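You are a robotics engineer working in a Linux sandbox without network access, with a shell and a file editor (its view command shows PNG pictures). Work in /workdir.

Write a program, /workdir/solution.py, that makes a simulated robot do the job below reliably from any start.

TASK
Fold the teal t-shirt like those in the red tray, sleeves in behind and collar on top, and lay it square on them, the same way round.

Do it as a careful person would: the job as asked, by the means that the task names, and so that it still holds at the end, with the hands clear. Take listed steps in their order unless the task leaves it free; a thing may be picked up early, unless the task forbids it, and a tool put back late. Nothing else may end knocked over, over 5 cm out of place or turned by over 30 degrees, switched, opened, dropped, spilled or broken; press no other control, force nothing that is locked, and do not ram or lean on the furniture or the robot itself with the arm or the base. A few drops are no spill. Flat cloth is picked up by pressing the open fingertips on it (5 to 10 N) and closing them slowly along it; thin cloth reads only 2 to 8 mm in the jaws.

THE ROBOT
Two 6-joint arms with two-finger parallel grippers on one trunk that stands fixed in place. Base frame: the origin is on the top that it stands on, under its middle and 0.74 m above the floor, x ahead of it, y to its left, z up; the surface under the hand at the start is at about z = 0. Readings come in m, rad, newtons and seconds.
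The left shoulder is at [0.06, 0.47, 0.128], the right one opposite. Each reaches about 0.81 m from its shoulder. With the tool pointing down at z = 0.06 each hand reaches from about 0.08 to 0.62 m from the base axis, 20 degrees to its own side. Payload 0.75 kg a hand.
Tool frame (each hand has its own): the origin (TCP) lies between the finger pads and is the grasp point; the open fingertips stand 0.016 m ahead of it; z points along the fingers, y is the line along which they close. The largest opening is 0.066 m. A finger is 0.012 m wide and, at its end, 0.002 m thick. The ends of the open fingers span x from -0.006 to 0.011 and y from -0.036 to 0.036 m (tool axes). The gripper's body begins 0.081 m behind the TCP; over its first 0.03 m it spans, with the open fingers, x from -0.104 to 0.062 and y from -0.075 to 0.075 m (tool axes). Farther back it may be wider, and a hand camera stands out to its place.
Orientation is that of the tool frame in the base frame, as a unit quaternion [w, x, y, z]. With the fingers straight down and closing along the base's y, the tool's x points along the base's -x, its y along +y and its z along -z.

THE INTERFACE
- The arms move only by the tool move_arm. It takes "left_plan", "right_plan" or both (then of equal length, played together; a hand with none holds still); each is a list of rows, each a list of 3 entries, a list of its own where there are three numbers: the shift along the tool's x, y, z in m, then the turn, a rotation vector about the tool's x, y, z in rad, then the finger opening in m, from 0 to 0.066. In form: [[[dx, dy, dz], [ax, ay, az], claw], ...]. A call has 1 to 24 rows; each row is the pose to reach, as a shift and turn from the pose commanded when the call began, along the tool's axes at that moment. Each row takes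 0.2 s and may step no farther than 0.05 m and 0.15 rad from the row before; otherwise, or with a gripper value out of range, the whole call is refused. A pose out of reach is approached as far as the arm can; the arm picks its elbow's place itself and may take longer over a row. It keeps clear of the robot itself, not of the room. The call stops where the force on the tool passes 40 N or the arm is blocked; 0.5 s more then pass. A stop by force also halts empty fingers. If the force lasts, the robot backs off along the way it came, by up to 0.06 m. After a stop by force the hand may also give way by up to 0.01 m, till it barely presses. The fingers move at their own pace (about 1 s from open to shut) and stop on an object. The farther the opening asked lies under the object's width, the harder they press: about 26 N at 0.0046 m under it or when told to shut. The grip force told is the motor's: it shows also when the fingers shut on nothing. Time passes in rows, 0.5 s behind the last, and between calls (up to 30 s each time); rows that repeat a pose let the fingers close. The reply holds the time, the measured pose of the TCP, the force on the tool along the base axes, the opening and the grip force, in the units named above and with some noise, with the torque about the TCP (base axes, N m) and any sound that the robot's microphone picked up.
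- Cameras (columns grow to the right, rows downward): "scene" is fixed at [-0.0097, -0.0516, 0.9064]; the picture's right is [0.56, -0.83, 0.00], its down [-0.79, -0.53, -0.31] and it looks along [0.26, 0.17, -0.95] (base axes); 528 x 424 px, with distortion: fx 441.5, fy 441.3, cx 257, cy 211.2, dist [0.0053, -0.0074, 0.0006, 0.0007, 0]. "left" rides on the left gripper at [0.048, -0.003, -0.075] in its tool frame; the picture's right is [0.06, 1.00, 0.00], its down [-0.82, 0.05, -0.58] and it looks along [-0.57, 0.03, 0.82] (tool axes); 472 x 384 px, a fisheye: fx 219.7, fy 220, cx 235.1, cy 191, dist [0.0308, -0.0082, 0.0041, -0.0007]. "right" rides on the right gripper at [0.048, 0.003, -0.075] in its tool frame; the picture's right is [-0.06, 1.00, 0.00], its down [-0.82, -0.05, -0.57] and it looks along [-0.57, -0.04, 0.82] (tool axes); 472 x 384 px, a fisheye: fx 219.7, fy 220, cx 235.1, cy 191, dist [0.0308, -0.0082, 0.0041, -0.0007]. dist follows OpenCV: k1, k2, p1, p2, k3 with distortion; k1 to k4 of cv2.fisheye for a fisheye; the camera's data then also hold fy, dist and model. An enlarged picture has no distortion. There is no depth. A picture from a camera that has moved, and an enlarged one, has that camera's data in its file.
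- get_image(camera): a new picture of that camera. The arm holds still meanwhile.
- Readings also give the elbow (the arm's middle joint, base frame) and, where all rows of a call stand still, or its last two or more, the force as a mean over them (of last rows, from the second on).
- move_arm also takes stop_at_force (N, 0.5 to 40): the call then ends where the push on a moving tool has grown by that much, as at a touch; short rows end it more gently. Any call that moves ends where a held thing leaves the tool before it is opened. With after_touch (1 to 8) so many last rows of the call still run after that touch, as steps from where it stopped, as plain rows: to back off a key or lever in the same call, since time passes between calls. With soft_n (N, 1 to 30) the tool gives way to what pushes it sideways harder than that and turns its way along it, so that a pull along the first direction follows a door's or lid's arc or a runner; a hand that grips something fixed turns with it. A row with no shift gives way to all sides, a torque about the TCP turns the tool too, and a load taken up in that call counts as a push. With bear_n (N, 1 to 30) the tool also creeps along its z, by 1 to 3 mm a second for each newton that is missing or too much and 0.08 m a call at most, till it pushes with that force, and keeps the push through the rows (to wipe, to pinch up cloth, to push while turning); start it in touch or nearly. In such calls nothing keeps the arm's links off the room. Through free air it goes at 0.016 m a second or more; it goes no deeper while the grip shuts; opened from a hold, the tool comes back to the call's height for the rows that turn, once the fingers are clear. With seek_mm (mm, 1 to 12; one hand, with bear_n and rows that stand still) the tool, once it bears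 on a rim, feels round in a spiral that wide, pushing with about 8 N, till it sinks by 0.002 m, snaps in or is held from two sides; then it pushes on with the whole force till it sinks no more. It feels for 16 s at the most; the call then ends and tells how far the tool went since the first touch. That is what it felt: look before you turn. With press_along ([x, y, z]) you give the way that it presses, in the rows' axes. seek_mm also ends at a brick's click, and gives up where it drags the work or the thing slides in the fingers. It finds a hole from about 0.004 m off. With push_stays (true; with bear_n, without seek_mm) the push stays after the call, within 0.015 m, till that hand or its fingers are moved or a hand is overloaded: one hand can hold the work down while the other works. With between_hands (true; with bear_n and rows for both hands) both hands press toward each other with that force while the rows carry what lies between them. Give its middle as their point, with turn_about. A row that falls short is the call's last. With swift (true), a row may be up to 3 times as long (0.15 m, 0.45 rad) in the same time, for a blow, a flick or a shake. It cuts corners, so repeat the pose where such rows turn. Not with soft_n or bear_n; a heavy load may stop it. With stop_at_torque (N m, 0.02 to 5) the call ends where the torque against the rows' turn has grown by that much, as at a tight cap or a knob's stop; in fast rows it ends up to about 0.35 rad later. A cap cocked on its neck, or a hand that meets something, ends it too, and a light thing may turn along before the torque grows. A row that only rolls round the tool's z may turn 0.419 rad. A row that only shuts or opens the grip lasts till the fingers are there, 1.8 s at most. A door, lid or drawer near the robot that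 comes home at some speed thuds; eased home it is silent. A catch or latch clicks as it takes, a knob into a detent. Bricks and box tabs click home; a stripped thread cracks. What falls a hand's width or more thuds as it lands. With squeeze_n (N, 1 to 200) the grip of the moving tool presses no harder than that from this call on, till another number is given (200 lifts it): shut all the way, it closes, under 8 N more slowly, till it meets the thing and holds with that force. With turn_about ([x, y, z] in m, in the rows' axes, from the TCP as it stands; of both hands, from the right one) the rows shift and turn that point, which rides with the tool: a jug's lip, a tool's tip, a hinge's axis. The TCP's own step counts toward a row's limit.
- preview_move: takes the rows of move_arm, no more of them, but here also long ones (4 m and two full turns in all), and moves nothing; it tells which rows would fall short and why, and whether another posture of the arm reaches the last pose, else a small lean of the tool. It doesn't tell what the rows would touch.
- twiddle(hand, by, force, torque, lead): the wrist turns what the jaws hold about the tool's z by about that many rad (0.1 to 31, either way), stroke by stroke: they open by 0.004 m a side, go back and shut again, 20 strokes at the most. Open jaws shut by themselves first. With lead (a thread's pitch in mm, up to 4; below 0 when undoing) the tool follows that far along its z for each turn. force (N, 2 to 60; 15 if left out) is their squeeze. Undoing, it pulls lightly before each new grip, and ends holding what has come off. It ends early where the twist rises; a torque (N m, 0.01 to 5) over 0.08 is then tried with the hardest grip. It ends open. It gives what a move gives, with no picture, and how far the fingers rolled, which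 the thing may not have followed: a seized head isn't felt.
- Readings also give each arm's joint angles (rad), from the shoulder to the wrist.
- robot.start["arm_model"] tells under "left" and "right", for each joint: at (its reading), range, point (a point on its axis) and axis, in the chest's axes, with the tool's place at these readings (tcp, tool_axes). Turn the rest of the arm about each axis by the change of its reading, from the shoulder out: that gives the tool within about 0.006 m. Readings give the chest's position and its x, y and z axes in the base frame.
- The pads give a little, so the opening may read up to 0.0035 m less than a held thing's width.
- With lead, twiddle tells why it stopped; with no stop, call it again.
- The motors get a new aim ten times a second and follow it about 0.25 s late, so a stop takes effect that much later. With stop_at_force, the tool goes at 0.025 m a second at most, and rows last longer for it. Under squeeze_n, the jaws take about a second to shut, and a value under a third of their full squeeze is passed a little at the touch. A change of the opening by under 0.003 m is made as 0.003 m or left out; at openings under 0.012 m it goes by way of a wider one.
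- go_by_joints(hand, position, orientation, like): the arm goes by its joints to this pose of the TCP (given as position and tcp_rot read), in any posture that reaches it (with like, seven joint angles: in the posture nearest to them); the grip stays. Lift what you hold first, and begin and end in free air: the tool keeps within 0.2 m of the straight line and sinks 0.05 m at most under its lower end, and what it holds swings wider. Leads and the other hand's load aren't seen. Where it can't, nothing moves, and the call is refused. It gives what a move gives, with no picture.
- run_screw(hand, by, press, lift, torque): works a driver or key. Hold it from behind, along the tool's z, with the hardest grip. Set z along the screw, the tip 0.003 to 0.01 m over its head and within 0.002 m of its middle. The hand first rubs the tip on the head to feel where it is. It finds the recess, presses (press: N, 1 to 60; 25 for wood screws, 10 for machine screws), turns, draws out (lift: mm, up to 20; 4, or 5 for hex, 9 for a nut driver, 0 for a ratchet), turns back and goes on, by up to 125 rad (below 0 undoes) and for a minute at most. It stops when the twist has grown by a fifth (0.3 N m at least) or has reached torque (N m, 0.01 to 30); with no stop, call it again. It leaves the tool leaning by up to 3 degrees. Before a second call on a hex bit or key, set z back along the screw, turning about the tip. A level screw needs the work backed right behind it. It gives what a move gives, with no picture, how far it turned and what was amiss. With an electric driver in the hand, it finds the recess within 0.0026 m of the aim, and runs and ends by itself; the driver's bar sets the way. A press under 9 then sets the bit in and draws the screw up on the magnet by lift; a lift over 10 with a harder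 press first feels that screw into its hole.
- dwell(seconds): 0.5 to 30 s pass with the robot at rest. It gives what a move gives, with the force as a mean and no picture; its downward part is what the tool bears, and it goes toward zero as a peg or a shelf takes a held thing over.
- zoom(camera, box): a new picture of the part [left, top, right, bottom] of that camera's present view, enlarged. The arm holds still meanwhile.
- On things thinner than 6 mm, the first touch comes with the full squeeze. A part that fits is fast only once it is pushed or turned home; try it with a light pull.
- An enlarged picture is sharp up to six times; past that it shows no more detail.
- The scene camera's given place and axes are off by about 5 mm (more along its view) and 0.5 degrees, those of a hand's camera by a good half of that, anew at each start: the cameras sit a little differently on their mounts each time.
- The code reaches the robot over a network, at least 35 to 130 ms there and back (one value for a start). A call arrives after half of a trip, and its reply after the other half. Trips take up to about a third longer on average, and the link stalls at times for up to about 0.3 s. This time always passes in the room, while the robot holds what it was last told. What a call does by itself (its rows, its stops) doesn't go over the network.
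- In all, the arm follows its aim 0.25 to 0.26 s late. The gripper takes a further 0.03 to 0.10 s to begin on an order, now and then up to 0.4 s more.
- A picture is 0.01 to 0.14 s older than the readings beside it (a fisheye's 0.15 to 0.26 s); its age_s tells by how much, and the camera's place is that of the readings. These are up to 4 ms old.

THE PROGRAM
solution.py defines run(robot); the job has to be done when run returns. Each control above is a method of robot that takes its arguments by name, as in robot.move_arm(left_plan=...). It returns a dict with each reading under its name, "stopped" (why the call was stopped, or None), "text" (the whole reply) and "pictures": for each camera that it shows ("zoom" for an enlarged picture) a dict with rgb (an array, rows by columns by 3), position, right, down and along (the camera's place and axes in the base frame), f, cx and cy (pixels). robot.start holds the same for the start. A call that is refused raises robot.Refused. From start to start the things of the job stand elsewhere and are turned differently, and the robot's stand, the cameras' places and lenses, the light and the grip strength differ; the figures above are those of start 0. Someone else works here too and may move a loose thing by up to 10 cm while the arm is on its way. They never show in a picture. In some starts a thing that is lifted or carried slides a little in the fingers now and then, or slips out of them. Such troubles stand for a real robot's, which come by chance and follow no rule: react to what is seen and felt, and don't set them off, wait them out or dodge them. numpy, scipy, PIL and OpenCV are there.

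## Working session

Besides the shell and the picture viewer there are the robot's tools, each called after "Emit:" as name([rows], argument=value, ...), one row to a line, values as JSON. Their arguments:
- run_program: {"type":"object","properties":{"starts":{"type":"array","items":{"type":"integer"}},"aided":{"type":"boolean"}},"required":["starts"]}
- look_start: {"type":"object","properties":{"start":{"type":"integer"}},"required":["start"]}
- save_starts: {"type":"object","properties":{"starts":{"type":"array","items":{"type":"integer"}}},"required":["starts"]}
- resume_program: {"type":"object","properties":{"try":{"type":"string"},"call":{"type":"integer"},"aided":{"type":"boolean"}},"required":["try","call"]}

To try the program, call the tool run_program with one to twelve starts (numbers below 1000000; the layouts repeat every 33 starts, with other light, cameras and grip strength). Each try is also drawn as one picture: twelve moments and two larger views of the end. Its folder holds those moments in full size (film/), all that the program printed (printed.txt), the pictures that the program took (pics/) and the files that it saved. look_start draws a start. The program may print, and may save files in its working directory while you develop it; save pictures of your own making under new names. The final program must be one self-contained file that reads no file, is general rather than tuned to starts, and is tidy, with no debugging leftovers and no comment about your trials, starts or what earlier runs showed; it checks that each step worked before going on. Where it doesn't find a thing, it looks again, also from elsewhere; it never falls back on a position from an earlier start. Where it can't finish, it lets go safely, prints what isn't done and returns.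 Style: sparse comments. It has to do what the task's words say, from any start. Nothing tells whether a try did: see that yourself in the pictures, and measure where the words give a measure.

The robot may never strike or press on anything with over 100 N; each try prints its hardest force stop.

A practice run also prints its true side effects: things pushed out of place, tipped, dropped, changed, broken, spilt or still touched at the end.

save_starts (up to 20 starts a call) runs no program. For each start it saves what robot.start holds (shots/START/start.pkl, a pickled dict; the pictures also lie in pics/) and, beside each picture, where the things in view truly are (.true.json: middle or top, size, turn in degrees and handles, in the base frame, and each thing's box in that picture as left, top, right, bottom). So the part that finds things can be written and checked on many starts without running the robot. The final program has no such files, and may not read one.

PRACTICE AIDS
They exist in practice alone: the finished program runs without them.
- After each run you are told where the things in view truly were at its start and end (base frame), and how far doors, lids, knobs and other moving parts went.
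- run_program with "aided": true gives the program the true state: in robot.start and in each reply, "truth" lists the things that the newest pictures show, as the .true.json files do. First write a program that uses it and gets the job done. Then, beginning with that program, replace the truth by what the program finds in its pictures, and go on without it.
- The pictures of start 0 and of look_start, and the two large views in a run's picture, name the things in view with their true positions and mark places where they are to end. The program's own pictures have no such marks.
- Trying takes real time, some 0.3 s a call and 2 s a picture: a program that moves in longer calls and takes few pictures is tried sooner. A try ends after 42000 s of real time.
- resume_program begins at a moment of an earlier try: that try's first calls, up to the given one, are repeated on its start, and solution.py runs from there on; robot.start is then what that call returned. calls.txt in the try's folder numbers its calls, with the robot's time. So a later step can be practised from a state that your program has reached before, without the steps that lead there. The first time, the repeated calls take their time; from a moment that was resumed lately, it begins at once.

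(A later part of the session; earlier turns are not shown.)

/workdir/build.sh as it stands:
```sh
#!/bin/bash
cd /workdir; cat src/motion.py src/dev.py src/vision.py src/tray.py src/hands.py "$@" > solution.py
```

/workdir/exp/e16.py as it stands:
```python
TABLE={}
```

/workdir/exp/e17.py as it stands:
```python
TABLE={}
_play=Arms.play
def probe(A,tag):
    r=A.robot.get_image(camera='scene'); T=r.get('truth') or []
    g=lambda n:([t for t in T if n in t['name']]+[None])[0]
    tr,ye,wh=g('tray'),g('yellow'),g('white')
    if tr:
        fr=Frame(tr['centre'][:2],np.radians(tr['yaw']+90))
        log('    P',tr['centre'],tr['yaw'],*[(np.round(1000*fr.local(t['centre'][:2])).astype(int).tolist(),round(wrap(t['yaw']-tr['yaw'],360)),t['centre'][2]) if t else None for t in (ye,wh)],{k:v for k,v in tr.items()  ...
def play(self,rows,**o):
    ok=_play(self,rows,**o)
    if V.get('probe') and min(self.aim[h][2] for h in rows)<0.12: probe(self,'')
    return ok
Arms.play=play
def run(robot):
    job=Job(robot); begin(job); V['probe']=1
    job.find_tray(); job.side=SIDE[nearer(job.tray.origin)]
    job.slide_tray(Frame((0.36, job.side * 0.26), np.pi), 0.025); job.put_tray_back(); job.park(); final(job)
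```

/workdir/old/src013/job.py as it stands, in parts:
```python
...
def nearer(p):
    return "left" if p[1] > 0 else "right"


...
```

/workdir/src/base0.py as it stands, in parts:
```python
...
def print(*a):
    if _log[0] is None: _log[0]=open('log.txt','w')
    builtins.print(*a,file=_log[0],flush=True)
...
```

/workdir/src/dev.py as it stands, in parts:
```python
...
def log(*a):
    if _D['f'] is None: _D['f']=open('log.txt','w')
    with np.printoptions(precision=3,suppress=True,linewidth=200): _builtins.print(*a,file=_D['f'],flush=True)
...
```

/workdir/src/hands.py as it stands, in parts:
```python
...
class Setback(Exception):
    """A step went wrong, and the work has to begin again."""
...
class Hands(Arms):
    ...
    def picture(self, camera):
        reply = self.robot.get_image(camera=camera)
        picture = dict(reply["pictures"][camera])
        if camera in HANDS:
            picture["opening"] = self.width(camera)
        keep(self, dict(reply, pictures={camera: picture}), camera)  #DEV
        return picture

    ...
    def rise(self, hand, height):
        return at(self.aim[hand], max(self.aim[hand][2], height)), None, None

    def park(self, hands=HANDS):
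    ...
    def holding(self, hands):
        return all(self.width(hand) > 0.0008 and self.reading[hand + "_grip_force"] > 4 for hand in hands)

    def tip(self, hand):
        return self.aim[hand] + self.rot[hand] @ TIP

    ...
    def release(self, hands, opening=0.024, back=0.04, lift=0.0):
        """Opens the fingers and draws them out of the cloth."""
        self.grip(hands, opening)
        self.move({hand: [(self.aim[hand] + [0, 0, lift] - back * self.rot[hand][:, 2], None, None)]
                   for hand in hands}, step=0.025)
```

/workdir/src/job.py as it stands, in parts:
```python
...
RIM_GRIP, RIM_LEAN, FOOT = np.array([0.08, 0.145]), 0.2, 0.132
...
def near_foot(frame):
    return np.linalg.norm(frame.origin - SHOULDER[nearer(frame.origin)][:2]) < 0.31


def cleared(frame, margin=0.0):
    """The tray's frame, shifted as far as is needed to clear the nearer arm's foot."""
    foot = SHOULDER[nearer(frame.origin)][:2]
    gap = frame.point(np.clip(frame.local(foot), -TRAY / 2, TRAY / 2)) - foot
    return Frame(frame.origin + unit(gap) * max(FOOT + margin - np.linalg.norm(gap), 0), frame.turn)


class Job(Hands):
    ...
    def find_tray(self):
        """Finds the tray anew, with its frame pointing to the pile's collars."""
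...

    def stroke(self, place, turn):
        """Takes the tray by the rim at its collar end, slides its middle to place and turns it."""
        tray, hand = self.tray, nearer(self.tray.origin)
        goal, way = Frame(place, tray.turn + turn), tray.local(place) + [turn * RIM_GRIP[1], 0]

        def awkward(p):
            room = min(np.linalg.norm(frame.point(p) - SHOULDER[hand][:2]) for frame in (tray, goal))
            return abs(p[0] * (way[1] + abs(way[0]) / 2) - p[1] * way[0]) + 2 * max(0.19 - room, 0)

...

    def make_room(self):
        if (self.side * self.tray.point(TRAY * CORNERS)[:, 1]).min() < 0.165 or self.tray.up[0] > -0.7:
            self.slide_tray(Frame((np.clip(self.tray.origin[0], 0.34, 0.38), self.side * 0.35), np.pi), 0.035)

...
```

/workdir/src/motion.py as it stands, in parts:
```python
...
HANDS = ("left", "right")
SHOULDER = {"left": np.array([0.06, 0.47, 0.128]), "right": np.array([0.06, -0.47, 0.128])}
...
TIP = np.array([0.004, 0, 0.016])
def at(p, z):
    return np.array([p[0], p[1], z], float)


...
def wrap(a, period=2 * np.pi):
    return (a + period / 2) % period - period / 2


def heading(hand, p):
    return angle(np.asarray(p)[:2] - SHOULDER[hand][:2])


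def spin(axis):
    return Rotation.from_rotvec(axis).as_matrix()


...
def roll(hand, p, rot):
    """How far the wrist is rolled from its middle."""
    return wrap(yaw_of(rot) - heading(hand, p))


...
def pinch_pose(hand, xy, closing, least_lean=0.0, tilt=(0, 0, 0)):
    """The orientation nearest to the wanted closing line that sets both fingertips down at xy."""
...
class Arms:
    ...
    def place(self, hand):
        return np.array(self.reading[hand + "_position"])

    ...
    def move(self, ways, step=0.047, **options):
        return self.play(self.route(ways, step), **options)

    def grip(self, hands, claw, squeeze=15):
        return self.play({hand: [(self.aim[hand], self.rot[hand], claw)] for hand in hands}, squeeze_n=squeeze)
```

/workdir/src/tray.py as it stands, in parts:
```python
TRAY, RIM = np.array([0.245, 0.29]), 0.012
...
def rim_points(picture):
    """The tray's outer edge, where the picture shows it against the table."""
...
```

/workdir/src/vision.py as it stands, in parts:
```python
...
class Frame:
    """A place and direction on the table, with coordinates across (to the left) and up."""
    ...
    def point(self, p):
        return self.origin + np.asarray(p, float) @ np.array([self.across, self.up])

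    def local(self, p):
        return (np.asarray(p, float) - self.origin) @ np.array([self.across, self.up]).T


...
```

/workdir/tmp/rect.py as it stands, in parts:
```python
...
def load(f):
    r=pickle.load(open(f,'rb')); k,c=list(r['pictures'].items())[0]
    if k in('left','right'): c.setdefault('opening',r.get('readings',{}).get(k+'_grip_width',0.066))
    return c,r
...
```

View /workdir/tmp/v.png

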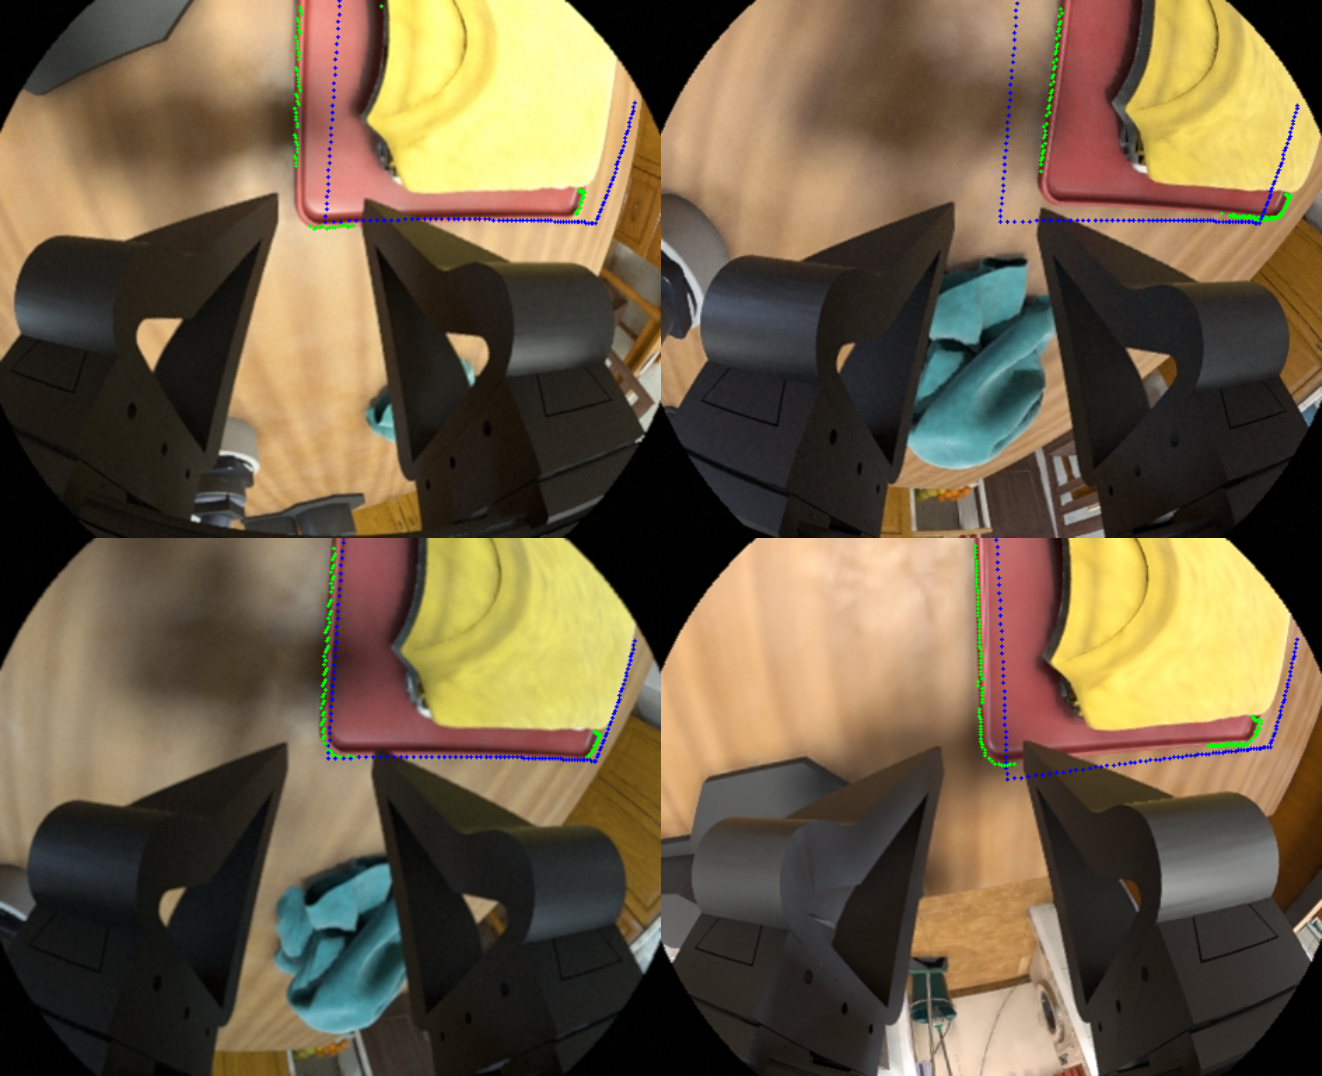

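```bash
cd /workdir; grep -A1 -E "mv(38|125) " runs/024_start429/log.txt | cut -c1-900; python3 - <<'E'
import pickle,glob
for f in sorted(glob.glob('/workdir/runs/024_start429/r0[01][0-9]_right.pkl'))[:8]:
    r=pickle.load(open(f,'rb'))['readings']; print(f[-14:],r['right_position'],r['right_joint angles'],r['right_elbow'])
E
ls runs/024_start429; sed -n 66,76p runs/024_start429/calls.txt | cut -c1-400; grep -h TEXT runs/02[0-4]_*/log.txt | cut -c1-260 | sed 's/[0-9.-]\+/#/g' | sort | uniq -c | sort -rn | head -12
```

```text
  mv38 t=52.1 w=273 n=9  | r [0.22, -0.368, 0.021] e[29, -87, -1] r34 F[4, 0, 3] g5.1/32
   TEXT  nd out of reach, approached as far as the arm can: row 5 (row 5: the arm would meet the robot's body; short by 0.009 m and 0.052 rad) right joints allow a turn about the tool's z of: [0.0, -1.92] chest position: [0.0, 0.0, 0.128] chest axes: [[1.0, 0.0, 0.0], [0.0, 1.0, -0.0001], [0.0, 0.0001, 1.0]]
--
  mv125 t=174.8 w=881 n=9  | r [0.212, -0.352, 0.019] e[-165, 83, -2] r61 F[0, 3, 2] g5.4/32
   TEXT  right hand out of reach, approached as far as the arm can: row 2 (row 2: the arm would meet the robot's body; short by 0.026 m and 0.14 rad) right joints allow a turn about the tool's z of: [0.698, 0.0] chest position: [0.0, 0.0, 0.128] chest axes: [[1.0, 0.0, 0.0], [0.0, 1.0, 0.0], [0.0, 0.0, 1.0]]
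r002_right.pkl [0.1448, -0.2362, 0.3444] [1.222, -0.302, 0.0, 1.491, 0.0, 1.939, 0.005] [0.049, -0.5, 0.432]
r003_right.pkl [0.3109, -0.3254, 0.1051] [0.449, -0.023, 0.0, 2.037, 0.11, 1.306, -1.023] [0.1079, -0.447, 0.429]
r005_right.pkl [0.3417, -0.273, 0.3446] [0.609, 0.003, 0.0, 1.169, 0.003, 1.937, 0.007] [0.11, -0.4351, 0.428]
r006_right.pkl [0.4696, -0.3914, 0.104] [0.145, 0.375, 0.0, 1.485, 0.096, 1.466, -1.079] [0.224, -0.446, 0.3849]
r008_right.pkl [0.3419, -0.2715, 0.3442] [0.614, 0.003, 0.0, 1.171, -0.002, 1.93, 0.009] [0.11, -0.4347, 0.4278]
r009_right.pkl [0.2902, -0.4342, 0.1061] [-0.014, -0.302, 0.0, 2.323, 0.213, 1.171, -0.258] [0.0269, -0.4701, 0.432]
r011_right.pkl [0.3262, -0.2685, 0.3438] [0.648, -0.028, 0.0, 1.208, 0.0, 1.936, -0.003] [0.1009, -0.4391, 0.4299]
r012_right.pkl [0.2014, -0.3813, 0.1059] [0.379, -0.689, 0.0, 2.585, 0.168, 1.126, -2.503] [-0.074, -0.5239, 0.3969]
calls.txt
film
film.png
log.txt
pics
printed.txt
r001_scene.pkl
r002_right.pkl
r003_right.pkl
r004_scene.pkl
r005_right.pkl
r006_right.pkl
r007_scene.pkl
r008_right.pkl
r009_right.pkl
r010_scene.pkl
r011_right.pkl
r012_right.pkl
r013_scene.pkl
r014_right.pkl
r015_right.pkl
r016_scene.pkl
r017_right.pkl
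r018_right.pkl
r019_scene.pkl
r020_right.pkl
r021_right.pkl
r022_scene.pkl
r023_right.pkl
r024_right.pkl
r025_scene.pkl
r026_right.pkl
r027_right.pkl
r028_scene.pkl
r029_right.pkl
r030_right.pkl
r031_scene.pkl
r032_right.pkl
r033_right.pkl
r034_scene.pkl
r035_right.pkl
r036_right.pkl
r037_scene.pkl
r038_right.pkl
r039_right.pkl
r040_scene.pkl
r041_right.pkl
r042_right.pkl
r043_scene.pkl
r044_right.pkl
r045_right.pkl
r046_scene.pkl
r047_right.pkl
r048_right.pkl
r049_scene.pkl
r050_right.pkl
r051_right.pkl
r052_scene.pkl
r053_right.pkl
r054_right.pkl
r055_scene.pkl
r056_right.pkl
r057_right.pkl
r058_scene.pkl
r059_right.pkl
r060_right.pkl
r061_scene.pkl
r062_right.pkl
r063_right.pkl
r064_scene.pkl
r065_right.pkl
r066_right.pkl
r067_scene.pkl
r068_right.pkl
r069_right.pkl
r070_scene.pkl
r071_right.pkl
solution.py
66 59.4 s get_image
67 63.7 s move_arm
68 63.8 s get_image
69 63.9 s get_image
70 65.4 s move_arm
71 65.4 s get_image
72 66.2 s move_arm
73 66.3 s get_image
74 67.4 s move_arm
75 67.5 s get_image
76 68.7 s move_arm
     55    TEXT  #, #, #, #, #] right_elbow: [#, #, #] left joints allow a turn about the tool's z of: [#, #] right joints allow a turn about the tool's z of: [#, #] chest position: [#, #, #] chest axes: [[
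     29    TEXT  # right_grip_force: # right_joint angles: [#, #, #, #, #, #, #] right_elbow: [#, #, #] right joints allow a turn about the tool's z of: [#, #] chest position: [#, #, #] chest axes: [[
     26    TEXT  # right_grip_force: # right_joint angles: [#, #, #, #, #, #, #] right_elbow: [#, #, #] left joints allow a turn about the tool's z of: [#, #] chest position: [#, #, #] chest axes: [[
     18    TEXT  , #, #, #, #, #] right_elbow: [#, #, #] left joints allow a turn about the tool's z of: [#, #] right joints allow a turn about the tool's z of: [#, #] chest position: [#, #, #] chest axes: [[
     16    TEXT   #, #, #, #, #] right_elbow: [#, #, #] left joints allow a turn about the tool's z of: [#, #] right joints allow a turn about the tool's z of: [#, #] chest position: [#, #, #] chest axes: [[
     13    TEXT  #, #, #, #, #, #] right_elbow: [#, #, #] left joints allow a turn about the tool's z of: [#, #] right joints allow a turn about the tool's z of: [#, #] chest position: [#, #, #] chest axes: [[
     10    TEXT  , #, #, #, #] right_elbow: [#, #, #] left joints allow a turn about the tool's z of: [#, #] right joints allow a turn about the tool's z of: [#, #] chest position: [#, #, #] chest axes: [[
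      8    TEXT  #, #, #, #] right_elbow: [#, #, #] left joints allow a turn about the tool's z of: [#, #] right joints allow a turn about the tool's z of: [#, #] chest position: [#, #, #] chest axes: [[
      8    TEXT   # right_grip_force: # right_joint angles: [#, #, #, #, #, #, #] right_elbow: [#, #, #] right joints allow a turn about the tool's z of: [#, #] chest position: [#, #, #] chest axes: [[
      6    TEXT   #, #, #, #] right_elbow: [#, #, #] left joints allow a turn about the tool's z of: [#, #] right joints allow a turn about the tool's z of: [#, #] chest position: [#, #, #] chest axes: [[
      5    TEXT   right_grip_force: # right_joint angles: [#, #, #, #, #, #, #] right_elbow: [#, #, #] left joints allow a turn about the tool's z of: [#, #] chest position: [#, #, #] chest axes: [[
      4    TEXT  : # right_grip_force: # right_joint angles: [#, #, #, #, #, #, #] right_elbow: [#, #, #] right joints allow a turn about the tool's z of: [#, #] chest position: [#, #, #] chest axes: [[
```

```bash
cd /workdir; python3 - <<'E'
s=open('src/job.py').read()
a=s.index("    def stroke(self"); b=s.index("    def make_room")
s=s[:a]+'''    def stroke(self, place, turn, choice):
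        """Takes the tray by the rim at its collar end, slides its middle to place and turns it; True if it got there."""
        tray, hand = self.tray, nearer(self.tray.origin)
        goal, way = Frame(place, tray.turn + turn), tray.local(place) + [turn * RIM_GRIP[1], 0]

        def awkward(p):
            room = min(np.linalg.norm(frame.point(p) - SHOULDER[hand][:2]) for frame in (tray, goal))
            return abs(p[0] * (way[1] + abs(way[0]) / 2) - p[1] * way[0]) + 3 * max(0.215 - room, 0)

        spot = sorted(RIM_GRIP * [[1, 1], [-1, 1]], key=awkward)[choice]
        # The hand leans outward, which keeps the back of its inner finger off the pile.
        rot = pinch_pose(hand, tray.point(spot), tray.up, tilt=RIM_LEAN * at(tray.across, 0))
        if rot is None:
            return False
        swing = wrap(heading(hand, goal.point(spot)) - heading(hand, tray.point(spot)))
        if abs(roll(hand, tray.point(spot), rot) + turn - swing) > 2.5:
            rot = rot @ spin([0, 0, np.pi])

        def pose(share, height, claw=None):
            frame = Frame(tray.origin + share * (place - tray.origin), tray.turn + share * turn)
            frame = cleared(frame, 0.03 * np.sin(np.pi * share)) if 0 < share < 1 else frame
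            turned_rot = spin([0, 0, share * turn]) @ rot
            return at(frame.point(spot + [0, RIM_LEAN * height]), height) - turned_rot @ TIP, turned_rot, claw

        self.park([other for other in HANDS if other != hand])
        for lead, height, trust in (([self.rise(hand, 0.13), pose(0, 0.14, 0.028)], 0.1, 0.6), ([], 0.05, 0.8)):
            if not self.move({hand: lead + [pose(0, height)]}):
                return False
            rim = tray.local(rim_points(self.picture(hand))) - [spot[0], TRAY[1] / 2]
            rim = rim[(np.abs(rim) < 0.04).all(axis=1), 1]
            log('  rim' if lead else '  low', spot, place, round(turn, 2), len(rim), np.median(rim) if len(rim) else None)  #DEV
            if len(rim) < 12:
                return False
            spot[1] = RIM_GRIP[1] + trust * np.median(rim)
        self.home = self.home or tray
        if self.move({hand: [pose(0, 0.03), pose(0, 0.0)]}, step=0.02):
            self.move({hand: [(self.place(hand) + [0, 0, 0.001], None, None)]})
            self.grip([hand], 0.0, 200)
            care = {"stop_at_force": 20} if near_foot(tray) or near_foot(goal) else {}
            if self.holding([hand]) and self.move({hand: [pose(i / 6, 0.006) for i in range(7)]}, 0.025, **care):
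                self.tray = goal
        self.release([hand], 0.018)
        return self.tray is goal

    def slide_tray(self, goal, slack):
        """Slides the tray to goal; it is turned clear of the arm's foot, its collar end going round the far way."""
        choice = 0
        for _ in range(14):
            turn = wrap(goal.turn + self.side * np.pi / 2) - wrap(self.tray.turn + self.side * np.pi / 2)
            if np.linalg.norm(goal.origin - self.tray.origin) < slack and abs(turn) < 7 * slack:
                return
            wide = abs(turn) > (0.25 if near_foot(goal) and self.tray.up[0] > 0 else 0.7)
            limit = 0.3 if near_foot(self.tray) and wide else 1.15
            done = self.stroke(np.array([0.36, self.side * 0.26]) if wide else goal.origin,
                               np.clip(turn + np.clip(turn / 3, -0.08, 0.08), -limit, limit), choice)
            choice = 0 if done else 1 - choice
            self.find_tray()
        raise Setback("the tray could not be slid into place")

'''+s[b:]
open('src/job.py','w').write(s)
E
cat > tmp/t_grip.py <<'E'
import re,glob,sys,numpy as np
E=[]
for d in sorted(glob.glob('/workdir/runs/'+sys.argv[1])):
    L=[l for l in open(d+'/log.txt') if l.startswith(('  mv','    P','  rim','  low'))]
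    for i,l in enumerate(L):
        if l.startswith('  rim'): m0=l.split()[-1]
        if l.startswith('  low'):
            if not(i+12<=len(L) and L[i+2].startswith('    P')): print(d[-3:],'no grip',l); continue
            P=[x for x in L[i-1:i+13] if x.startswith('    P')]
            if len(P)<7: print(d[-3:],'short',l); continue
            c=[np.array(eval(re.search(r'P (\[.*?\])',x)[1])) for x in P]; yaw=[float(re.search(r'\] (-?[\d.]+) ',x)[1]) for x in P]
            ye=[eval(re.search(r'(\(\[.*?\))',x)[1]) for x in P]
            t=np.radians(yaw[0]+90); up=np.array([np.cos(t),np.sin(t),0]); m=float(l.split()[-1])
            e=1000*(c[3]-c[0])@up; E.append(e)
            g=[re.search(r'g([\d.]+/\d+)',x)[1] for x in (L[i+5],L[i+7])]
            print(d[-3:],l[6:12],'rim %+.0f %+.0f n%s'%(1000*float(m0),1000*m,l.split()[-2]),'tray moved at grip %+.0f'%e,'yellow z',max(y[2] for y in ye),'shift',np.array(ye[-1][0])-ye[0][0],'asked',round(np.degrees(float(l.split()[-3]))),'turned',(yaw[-1]-yaw[0]+180)%360-180,g,'z',re.search(r', ([\d.]+)\] e',L[i+5])[1],re.search(r'F\[.*?\]',L[i+1])[0])
print(np.mean(E),np.std(E))
E
./build.sh src/job.py exp/common3.py exp/e16.py; timeout 560 python3 tmp/fake.py 2 26 0 7 28 20 2>&1 | tail -20; grep -h "  rim" /tmp/fk/0/log.txt | cut -c1-80
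```

```text
2 ok 210 short: [] 0 roll (np.float64(1.39), 'left', [0.15, -0.03, 0.06], 64) bend (np.float64(0.32), 'right', [0.17, -0.16, 0.04], 131)
26 ok 241 short: [] 0 roll (np.float64(1.4), 'left', [0.15, -0.05, 0.12], 94) bend (np.float64(0.33), 'right', [0.17, -0.16, 0.04], 167)
0 ok 425 short: [] 0 roll (np.float64(2.71), 'right', [0.18, 0.18, 0.38], 149) bend (np.float64(0.31), 'left', [0.18, 0.17, 0.04], 289)
7 ok 431 short: [] 0 roll (np.float64(2.69), 'right', [0.18, 0.17, 0.38], 150) bend (np.float64(0.32), 'left', [0.17, 0.17, 0.04], 291)
28 ok 220 short: [] 0 roll (np.float64(2.33), 'left', [0.32, 0.52, 0.11], 213) bend (np.float64(0.33), 'right', [0.17, -0.16, 0.04], 141)
20 ok 229 short: [] 0 roll (np.float64(1.4), 'left', [0.15, -0.03, 0.06], 84) bend (np.float64(0.32), 'right', [0.18, -0.17, 0.04], 154)
  rim [0.08  0.145] [ 0.36 -0.26] 0.3 39 -0.0005907087592262883
  rim [0.08  0.145] [ 0.36 -0.26] 1.15 32 -0.0022394340709250143
  rim [0.08  0.145] [ 0.36 -0.26] 1.15 39 -0.0004985752677621746
  rim [-0.08   0.145] [ 0.34 -0.35] 0.74 31 0.00041479483020381847
  rim [-0.08   0.145] [ 0.36  -0.175] -0.11 39 0.0008199539710806725
  rim [-0.08   0.145] [ 0.36 -0.26] -1.15 38 -0.0010430192029281388
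  rim [-0.08   0.145] [ 0.36 -0.26] -1.15 36 0.0005981598196384136
  rim [-0.08   0.145] [ 0.36 -0.26] -1.02 24 -0.0008291696209457577
  rim [-0.08   0.145] [ 0.163 -0.224] 0.11 56 -0.0026533705338882413
```

```bash
cd /workdir; ./build.sh src/job.py exp/common3.py exp/e17.py
```

```text
(no output)
```

Emit:
run_program(starts=[429,431,455,457,461,446], aided=true)

```text
start 429: the program ran to its end; ended at 172 s after 194 calls; force stops 0; side effects: none; picture: runs/025_start429/film.png
truly, at the start (base frame, m): teal t-shirt middle [0.205, 0.037, 0.032], its own corners (two of the hem, then the upper outer ends) [[0.126, 0.032, 0.001], [0.198, 0.041, 0.001], [0.255, -0.061, 0.001], [0.149, 0.114, 0.001]], the middle of its top edge [0.289, 0.015, 0.005], 21% lying open; folded yellow t-shirt middle [0.162, -0.238, 0.035], turned -97.0 degrees; folded white t-shirt middle [0.161, -0.24, 0.014], turned -99.0 degrees; red linen tray middle [0.16, -0.234, 0.007], turned -98.0 degrees
truly, at the end (base frame, m): teal t-shirt middle [0.205, 0.037, 0.032], its own corners (two of the hem, then the upper outer ends) [[0.126, 0.032, 0.001], [0.198, 0.041, 0.001], [0.255, -0.061, 0.001], [0.149, 0.114, 0.001]], the middle of its top edge [0.289, 0.015, 0.005], 21% lying open; folded yellow t-shirt middle [0.166, -0.243, 0.035], turned -99.0 degrees; folded white t-shirt middle [0.165, -0.245, 0.014], turned -101.0 degrees; red linen tray middle [0.164, -0.239, 0.007], turned -100.0 degrees

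start 431: the program ran to its end; ended at 53 s after 56 calls; force stops 0; side effects: none; picture: runs/025_start431/film.png
truly, at the start (base frame, m): teal t-shirt middle [0.281, -0.073, 0.032], its own corners (two of the hem, then the upper outer ends) [[0.36, -0.076, 0.001], [0.287, -0.077, 0.001], [0.242, 0.03, 0.001], [0.328, -0.155, 0.001]], the middle of its top edge [0.2, -0.042, 0.005], 21% lying open; folded yellow t-shirt middle [0.313, 0.336, 0.035], turned 81.0 degrees; folded white t-shirt middle [0.315, 0.338, 0.014], turned 78.0 degrees; red linen tray middle [0.316, 0.333, 0.007], turned 80.0 degrees
truly, at the end (base frame, m): teal t-shirt middle [0.281, -0.073, 0.032], its own corners (two of the hem, then the upper outer ends) [[0.36, -0.076, 0.001], [0.287, -0.077, 0.001], [0.242, 0.03, 0.001], [0.328, -0.155, 0.001]], the middle of its top edge [0.2, -0.042, 0.005], 21% lying open; folded yellow t-shirt middle [0.315, 0.327, 0.035], turned 74.0 degrees; folded white t-shirt middle [0.316, 0.323, 0.014], turned 71.0 degrees; red linen tray middle [0.316, 0.323, 0.007], turned 73.0 degrees

start 455: the program ran to its end; ended at 45 s after 56 calls; force stops 0; side effects: none; picture: runs/025_start455/film.png
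truly, at the start (base frame, m): teal t-shirt middle [0.283, -0.013, 0.032], its own corners (two of the hem, then the upper outer ends) [[0.361, -0.026, 0.001], [0.289, -0.018, 0.001], [0.256, 0.094, 0.001], [0.32, -0.1, 0.001]], the middle of its top edge [0.206, 0.027, 0.005], 21% lying open; folded yellow t-shirt middle [0.308, 0.33, 0.035], turned 119.0 degrees; folded white t-shirt middle [0.312, 0.331, 0.014], turned 116.0 degrees; red linen tray middle [0.312, 0.328, 0.007], turned 118.0 degrees
truly, at the end (base frame, m): teal t-shirt middle [0.283, -0.013, 0.032], its own corners (two of the hem, then the upper outer ends) [[0.361, -0.026, 0.001], [0.289, -0.018, 0.001], [0.256, 0.094, 0.001], [0.32, -0.1, 0.001]], the middle of its top edge [0.206, 0.027, 0.005], 21% lying open; folded yellow t-shirt middle [0.315, 0.309, 0.035], turned 118.0 degrees; folded white t-shirt middle [0.319, 0.31, 0.014], turned 115.0 degrees; red linen tray middle [0.319, 0.307, 0.007], turned 117.0 degrees

start 457: the program ran to its end; ended at 47 s after 56 calls; force stops 0; side effects: none; picture: runs/025_start457/film.png
truly, at the start (base frame, m): teal t-shirt middle [0.324, 0.049, 0.032], its own corners (two of the hem, then the upper outer ends) [[0.398, 0.077, 0.001], [0.331, 0.048, 0.001], [0.248, 0.129, 0.001], [0.399, -0.008, 0.001]], the middle of its top edge [0.237, 0.046, 0.005], 21% lying open; folded yellow t-shirt middle [0.425, 0.376, 0.035], turned 67.0 degrees; folded white t-shirt middle [0.427, 0.367, 0.014], turned 65.0 degrees; red linen tray middle [0.426, 0.372, 0.007], turned 66.0 degrees
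truly, at the end (base frame, m): teal t-shirt middle [0.324, 0.049, 0.032], its own corners (two of the hem, then the upper outer ends) [[0.398, 0.077, 0.001], [0.331, 0.048, 0.001], [0.248, 0.129, 0.001], [0.399, -0.008, 0.001]], the middle of its top edge [0.237, 0.046, 0.005], 20% lying open; folded yellow t-shirt middle [0.418, 0.378, 0.035], turned 66.0 degrees; folded white t-shirt middle [0.42, 0.369, 0.014], turned 64.0 degrees; red linen tray middle [0.419, 0.374, 0.007], turned 65.0 degrees

start 461: the program ran to its end; ended at 46 s after 56 calls; force stops 0; side effects: none; picture: runs/025_start461/film.png
truly, at the start (base frame, m): teal t-shirt middle [0.29, 0.013, 0.032], its own corners (two of the hem, then the upper outer ends) [[0.369, 0.013, 0.001], [0.296, 0.009, 0.001], [0.245, 0.114, 0.001], [0.34, -0.067, 0.001]], the middle of its top edge [0.207, 0.04, 0.005], 21% lying open; folded yellow t-shirt middle [0.315, 0.29, 0.035], turned 75.0 degrees; folded white t-shirt middle [0.317, 0.287, 0.014], turned 73.0 degrees; red linen tray middle [0.317, 0.286, 0.007], turned 74.0 degrees
truly, at the end (base frame, m): teal t-shirt middle [0.29, 0.013, 0.032], its own corners (two of the hem, then the upper outer ends) [[0.369, 0.013, 0.001], [0.296, 0.009, 0.001], [0.245, 0.114, 0.001], [0.34, -0.067, 0.001]], the middle of its top edge [0.207, 0.04, 0.005], 21% lying open; folded yellow t-shirt middle [0.312, 0.294, 0.035], turned 73.0 degrees; folded white t-shirt middle [0.314, 0.289, 0.014], turned 70.0 degrees; red linen tray middle [0.314, 0.29, 0.007], turned 72.0 degrees

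start 446: the program ran to its end; ended at 46 s after 56 calls; force stops 0; side effects: none; picture: runs/025_start446/film.png
truly, at the start (base frame, m): teal t-shirt middle [0.306, -0.056, 0.032], its own corners (two of the hem, then the upper outer ends) [[0.377, -0.02, 0.001], [0.314, -0.056, 0.001], [0.222, 0.015, 0.001], [0.387, -0.105, 0.001]], the middle of its top edge [0.22, -0.068, 0.005], 20% lying open; folded yellow t-shirt middle [0.318, 0.303, 0.035], turned 87.0 degrees; folded white t-shirt middle [0.32, 0.303, 0.014], turned 85.0 degrees; red linen tray middle [0.321, 0.3, 0.007], turned 86.0 degrees
truly, at the end (base frame, m): teal t-shirt middle [0.306, -0.056, 0.032], its own corners (two of the hem, then the upper outer ends) [[0.377, -0.02, 0.001], [0.314, -0.056, 0.001], [0.222, 0.015, 0.001], [0.387, -0.105, 0.001]], the middle of its top edge [0.22, -0.068, 0.005], 20% lying open; folded yellow t-shirt middle [0.324, 0.303, 0.035], turned 87.0 degrees; folded white t-shirt middle [0.326, 0.303, 0.014], turned 85.0 degrees; red linen tray middle [0.327, 0.3, 0.007], turned 86.0 degrees
```

```bash
cd /workdir; python3 tmp/t_grip.py '025_*'; grep -c "out of reach" runs/025_*/log.txt; cat tmp/sh.py; grep -E "^drag|^LOOK folded|  got|  aim" runs/022_start370/log.txt | cut -c1-170 | tail -42
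```

```text
429 [0.08  rim +5 +5 n40 tray moved at grip +3 yellow z 0.035 shift [ 1 -1] asked 17 turned 17.0 ['5.4/32', '5.4/32'] z 0.02 F[-2, -2, 18]
429 [0.08  rim +4 +3 n20 tray moved at grip +3 yellow z 0.035 shift [1 1] asked 66 turned 63.0 ['5.4/32', '5.9/32'] z 0.02 F[-4, -4, 11]
429 [0.08  rim -2 -4 n49 tray moved at grip +1 yellow z 0.035 shift [0 0] asked 66 turned 67.0 ['5.9/32', '5.9/32'] z 0.018 F[0, 2, 15]
429 [-0.08 rim -6 -8 n15 tray moved at grip +6 yellow z 0.035 shift [-1  0] asked 46 turned 45.0 ['5.9/32', '5.7/32'] z 0.017 F[-3, -1, 15]
429 [-0.08 rim +6 +4 n36 tray moved at grip +5 yellow z 0.035 shift [1 0] asked -66 turned -61.0 ['5.7/32', '5.9/32'] z 0.018 F[-4, -4, 19]
429 [-0.08 rim -3 -5 n27 tray moved at grip +8 yellow z 0.035 shift [ 0 -1] asked -66 turned -61.0 ['6.2/32', '5.9/32'] z 0.017 F[-2, 0, 15]
429 [-0.08 rim -1 -3 n30 tray moved at grip +2 yellow z 0.035 shift [0 1] asked -66 turned -59.0 ['5.9/32', '5.9/32'] z 0.018 F[-1, 0, 14]
429 [-0.08 rim +6 +5 n40 tray moved at grip +3 yellow z 0.035 shift [-2  0] asked -15 turned -13.0 ['5.7/32', '5.4/32'] z 0.018 F[0, 0, 15]
431 [0.08  rim +23 +20 n41 tray moved at grip +5 yellow z 0.035 shift [-1  0] asked 14 turned 11.0 ['5.9/32', '5.7/32'] z 0.018 F[-6, 12, 32]
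431 [0.08  rim +18 +16 n41 tray moved at grip +6 yellow z 0.035 shift [-1 -1] asked -15 turned -18.0 ['5.9/32', '5.7/32'] z 0.018 F[-3, 5, 19]
446 [0.08  rim -0 -2 n41 tray moved at grip +2 yellow z 0.035 shift [0 0] asked 4 turned 8.0 ['5.6/33', '5.4/33'] z 0.019 F[-6, 6, 26]
446 [0.08  rim +2 +0 n40 tray moved at grip +0 yellow z 0.035 shift [0 0] asked -10 turned -8.0 ['5.6/33', '5.6/33'] z 0.019 F[-4, 4, 21]
455 [0.08  rim -26 -24 n26 tray moved at grip +0 yellow z 0.035 shift [1 0] asked -33 turned -28.0 ['5.0/33', '5.5/33'] z 0.02 F[-5, 5, 22]
455 [0.08  rim -16 -16 n33 tray moved at grip +2 yellow z 0.035 shift [-1  0] asked 32 turned 27.0 ['5.5/34', '5.3/32'] z 0.019 F[-5, 6, 21]
457 [0.08  rim +2 +1 n38 tray moved at grip +2 yellow z 0.035 shift [ 0 -1] asked 29 turned 33.0 ['5.6/33', '5.0/33'] z 0.02 F[-9, 4, 25]
457 [0.08  rim -3 -0 n38 tray moved at grip -0 yellow z 0.035 shift [0 1] asked -37 turned -34.0 ['5.2/33', '5.2/33'] z 0.021 F[-5, 5, 25]
461 [0.08  rim -4 -3 n38 tray moved at grip +1 yellow z 0.035 shift [0 0] asked 20 turned 19.0 ['5.3/33', '5.3/33'] z 0.02 F[-6, 9, 30]
461 [0.08  rim -4 -4 n41 tray moved at grip +2 yellow z 0.035 shift [0 0] asked -23 turned -21.0 ['5.3/33', '5.3/33'] z 0.021 F[-5, 5, 22]
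2.832847846294769 2.323231586682925
runs/025_start429/log.txt:0
runs/025_start431/log.txt:0
runs/025_start446/log.txt:0
runs/025_start455/log.txt:0
runs/025_start457/log.txt:0
runs/025_start461/log.txt:0
import sys; sys.path.insert(0,'/workdir/tmp')
from rect import *
# usage: sh.py rundirglob pattern cols res [y0 y1]
run=sys.argv[1]; pat=sys.argv[2]; cols=int(sys.argv[3]); res=float(sys.argv[4]) if len(sys.argv)>4 else 0.002
k=dict(y0=float(sys.argv[5]),y1=float(sys.argv[6])) if len(sys.argv)>5 else {}
ims=[]
for r in run.split(','):
  for d in sorted(glob.glob(f'/workdir/runs/{r}'),key=lambda d:int(d.split('start')[-1])):
    fs=sorted(set(f for p in pat.split(',') for f in glob.glob(f'{d}/r*_{p}.pkl')))
    ims+=[draw(f,res=res,**k) for f in fs]
sheet(ims,cols,'/workdir/tmp/v.png'); print(len(ims))
  aim [ 0.441 -0.134] [0.004 0.004] 0.96 0.82
  got [-0.     0.002] [ 0. -0.]
  aim [0.192 0.136] [-0.002  0.008] 0.98 0.85
  aim [ 0.486 -0.07 ] [0.014 0.   ] 0.93 0.73
  got [-0.001 -0.001] [-0.002  0.003]
  aim [0.448 0.319] [0.004 0.004] 0.97 0.82
  aim [0.279 0.067] [0.002 0.004] 0.97 0.82
  got [ 0.001 -0.005] [-0.006  0.004]
  aim [0.447 0.246] [-0.006  0.014] 0.92 0.78
  aim [ 0.225 -0.025] [0.002 0.004] 0.98 0.82
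  got [ 0.003 -0.004] [-0.002  0.004]
  aim [0.308 0.082] [0.    0.004] 0.96 0.85
  aim [ 0.465 -0.125] [0.006 0.006] 0.97 0.79
  got [-0.002 -0.004] [ 0.006 -0.003]
  aim [0.156 0.066] [0.    0.008] 0.93 0.83
  aim [ 0.466 -0.076] [0.008 0.   ] 0.96 0.75
  got [-0.001  0.   ] [-0.  0.]
  aim [0.274 0.242] [-0.004  0.004] 0.93 0.84
  aim [ 0.437 -0.062] [0.    0.006] 0.95 0.78
  got [0.002 0.003] [ 0.001 -0.   ]
  aim [0.442 0.296] [0.004 0.006] 0.97 0.87
  aim [0.266 0.029] [0.004 0.002] 0.98 0.81
  got [0.002 0.   ] [ 0.002 -0.002]
  aim [0.19  0.228] [0.002 0.006] 0.96 0.74
  aim [ 0.184 -0.059] [0.004 0.002] 0.97 0.7
  got [-0.002 -0.002] [-0.002  0.002]
  aim [0.141 0.23 ] [-0.002  0.004] 0.96 0.77
  got [-0.002 -0.001]
  aim [ 0.144 -0.067] [0.    0.008] 0.96 0.75
  got [0.    0.003]
  aim [0.373 0.249] [0.004 0.004] 0.98 0.79
  got [-0.001 -0.005]
  aim [ 0.363 -0.079] [0.006 0.004] 0.98 0.77
  got [-0.003  0.005]
  aim [0.482 0.158] [0.01  0.006] 0.95 0.85
  aim [0.478 0.01 ] [0.008 0.006] 0.98 0.77
  got [-0.004 -0.005] [ 0.    -0.003]
drag tops [0.412 0.406] gap 0.14792135146578048 panel [0.009 0.107] 0.017946790889285413
LOOK folded 0.0434 1 bundle [0.254 0.084] 5.4 [0.206 0.214] 0.008 -0.024 0.0053 {}
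  aim [0.348 0.161] [0.006 0.006] 0.95 0.89
  aim [0.36  0.025] [0.004 0.01 ] 0.96 0.8
  got [-0.004 -0.004] [-0.005  0.007]
```

```bash
cd /workdir; python3 - <<'E'
s=open('src/job.py').read()
s=s.replace("([], 0.05, 0.8)","([], 0.05, 0.7)")
s=s.replace("""        if self.move({hand: [pose(0, 0.03), pose(0, 0.0)]}, step=0.02):
""","""        self.move({hand: [pose(0, 0.03), pose(0, 0.002)]}, step=0.02)
        if self.tip(hand)[2] < 0.015:
""")
open('src/job.py','w').write(s)
E
cat > tmp/t_len.py <<'E'
import re,glob,sys,numpy as np
num=lambda s:[float(x) for x in re.findall(r'-?\d+\.\d*(?:e-?\d+)?',s)]
for pat in sys.argv[1:]:
  for d in sorted(glob.glob('/workdir/runs/'+pat)):
    L=[l for l in open(d+'/log.txt') if 'TEXT' not in l]
    for i,l in enumerate(L):
        if l.startswith('drag') and 'panel' in l:
            A=[num(x) for x in L[:i] if x.startswith('  aim')][-2:]; G=num([x for x in L[:i] if x.startswith('  got')][-1])
            F=next((x for x in L[i:] if x.startswith('LOOK folded')),None)
            if not F: continue
            f=num(F.split('bundle')[1]); p=num(l); land=L[i+1]
            e=re.findall(r'e(\[.*?\])',land); g=re.findall(r'g([\d.]+)/',land); pos=re.findall(r'[lr] \[([\d.]+), [-\d.]+, ([\d.]+)',land)
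            print(d[-12:-9],d[-3:],'spot x %.3f'%A[0][0],'shift x',[round(1000*a[2]) for a in A],'got x',round(1000*G[0]),round(1000*G[2]),'tops',p[:2],'drag %.3f'%p[4],'g',g,'e',e,'x',[q[0] for q in pos],'-> c %.3f W %.3f L %.3f near %.3f far %.3f'%(f[0],f[3],f[4],f[0]-f[4]/2,f[0]+f[4]/2))
E
python3 tmp/t_len.py '019_*' '020_*' '021_*' '022_*'
```

```text
Traceback (most recent call last):
  File "/workdir/tmp/t_len.py", line 11, in <module>
    f=num(F.split('bundle')[1]); p=num(l); land=L[i+1]
          ~~~~~~~~~~~~~~~~~^^^
IndexError: list index out of range
```

```bash
cd /workdir; sed -i "s/if not F: continue/if not F or 'bundle' not in F: continue/" tmp/t_len.py; python3 tmp/t_len.py '019_*' '020_*' '021_*' '022_*'
```

```text
020 304 spot x 0.492 shift x [0, 0] got x -3 -3 tops [0.421, 0.41] drag 0.113 g ['3.3', '2.2'] e ['[3, -1, 2]', '[1, 2, 11]'] x ['0.168', '0.17'] -> c 0.267 W 0.189 L 0.221 near 0.157 far 0.378
020 304 spot x 0.496 shift x [0, -4] got x -3 0 tops [0.424, 0.417] drag 0.118 g ['1.8', '2.6'] e ['[3, 2, 3]', '[2, 2, 12]'] x ['0.171', '0.165'] -> c 0.268 W 0.192 L 0.216 near 0.160 far 0.376
020 305 spot x 0.442 shift x [0, -10] got x -6 -3 tops [0.411, 0.402] drag 0.115 g ['3.8', '3.6'] e ['[3, 3, 1]', '[1, -1, 0]'] x ['0.132', '0.155'] -> c 0.231 W 0.214 L 0.215 near 0.124 far 0.339
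020 309 spot x 0.497 shift x [6, 4] got x -5 -2 tops [0.423, 0.417] drag 0.126 g ['2.8', '2.4'] e ['[4, -1, 7]', '[3, 0, 4]'] x ['0.194', '0.185'] -> c 0.277 W 0.209 L 0.226 near 0.164 far 0.390
020 312 spot x 0.478 shift x [8, 4] got x -2 -2 tops [0.419, 0.412] drag 0.116 g ['3.2', '2.7'] e ['[2, -2, 4]', '[2, 1, 7]'] x ['0.169', '0.143'] -> c 0.241 W 0.191 L 0.221 near 0.131 far 0.351
021 330 spot x 0.481 shift x [0, 0] got x -3 -7 tops [0.411, 0.413] drag 0.098 g ['2.9', '3.5'] e ['[1, 1, 0]', '[0, -2, -3]'] x ['0.15', '0.156'] -> c 0.248 W 0.194 L 0.213 near 0.142 far 0.354
021 332 spot x 0.506 shift x [-4, -10] got x -7 -3 tops [0.435, 0.418] drag 0.099 g ['2.8', '2.4'] e ['[5, 8, -11]', '[6, -4, 0]'] x ['0.153', '0.16'] -> c 0.265 W 0.192 L 0.211 near 0.160 far 0.370
021 337 spot x 0.492 shift x [4, 0] got x -3 -6 tops [0.417, 0.413] drag 0.108 g ['4.2', '3.6'] e ['[0, 2, 0]', '[1, 0, -1]'] x ['0.166', '0.163'] -> c 0.253 W 0.191 L 0.217 near 0.145 far 0.361
021 338 spot x 0.487 shift x [8, 6] got x -5 -4 tops [0.421, 0.404] drag 0.108 g ['3.6', '2.4'] e ['[1, 1, -2]', '[0, -1, 0]'] x ['0.169', '0.162'] -> c 0.255 W 0.197 L 0.221 near 0.145 far 0.365
021 342 spot x 0.484 shift x [8, 4] got x -4 -5 tops [0.408, 0.408] drag 0.108 g ['4.2', '3.0'] e ['[-1, -1, -4]', '[1, -2, -1]'] x ['0.176', '0.17'] -> c 0.252 W 0.203 L 0.212 near 0.146 far 0.358
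021 342 spot x 0.485 shift x [8, 8] got x -8 -2 tops [0.415, 0.413] drag 0.117 g ['4.6', '3.0'] e ['[0, 1, -2]', '[0, 0, 0]'] x ['0.179', '0.174'] -> c 0.257 W 0.194 L 0.214 near 0.150 far 0.364
021 345 spot x 0.486 shift x [8, 2] got x -2 -6 tops [0.413, 0.404] drag 0.112 g ['3.8', '4.9'] e ['[-1, 3, 0]', '[1, 0, -3]'] x ['0.17', '0.165'] -> c 0.255 W 0.187 L 0.219 near 0.146 far 0.364
022 363 spot x 0.471 shift x [18, 12] got x -7 -5 tops [0.412, 0.406] drag 0.108 g ['5.3', '2.6'] e ['[-2, 2, 1]', '[-3, -1, 1]'] x ['0.163', '0.163'] -> c 0.241 W 0.189 L 0.199 near 0.141 far 0.341
022 370 spot x 0.479 shift x [18, 10] got x -5 -2 tops [0.403, 0.411] drag 0.115 g ['3.8', '2.4'] e ['[3, 2, -2]', '[-5, -1, -3]'] x ['0.188', '0.178'] -> c 0.278 W 0.198 L 0.192 near 0.182 far 0.374
022 370 spot x 0.482 shift x [10, 8] got x -4 0 tops [0.412, 0.406] drag 0.107 g ['4.2', '2.4'] e ['[1, 3, 0]', '[1, -1, -2]'] x ['0.167', '0.172'] -> c 0.254 W 0.206 L 0.214 near 0.147 far 0.361
022 378 spot x 0.481 shift x [14, 8] got x -6 -7 tops [0.417, 0.403] drag 0.108 g ['4.5', '5.8'] e ['[2, 4, -1]', '[3, 0, -1]'] x ['0.165', '0.17'] -> c 0.241 W 0.193 L 0.223 near 0.130 far 0.352
022 386 spot x 0.490 shift x [-6, -4] got x -2 -2 tops [0.419, 0.396] drag 0.098 g ['4.2', '3.2'] e ['[0, 1, -2]', '[0, -2, 0]'] x ['0.151', '0.147'] -> c 0.239 W 0.204 L 0.219 near 0.130 far 0.348
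022 389 spot x 0.484 shift x [0, 10] got x -9 -5 tops [0.418, 0.4] drag 0.111 g ['4.4', '2.1'] e ['[0, 1, -2]', '[1, -1, 0]'] x ['0.164', '0.174'] -> c 0.244 W 0.189 L 0.215 near 0.137 far 0.351
022 390 spot x 0.487 shift x [2, 12] got x -8 -2 tops [0.421, 0.408] drag 0.120 g ['3.5', '2.9'] e ['[0, 0, -2]', '[0, 0, 1]'] x ['0.173', '0.177'] -> c 0.264 W 0.206 L 0.208 near 0.160 far 0.368
```

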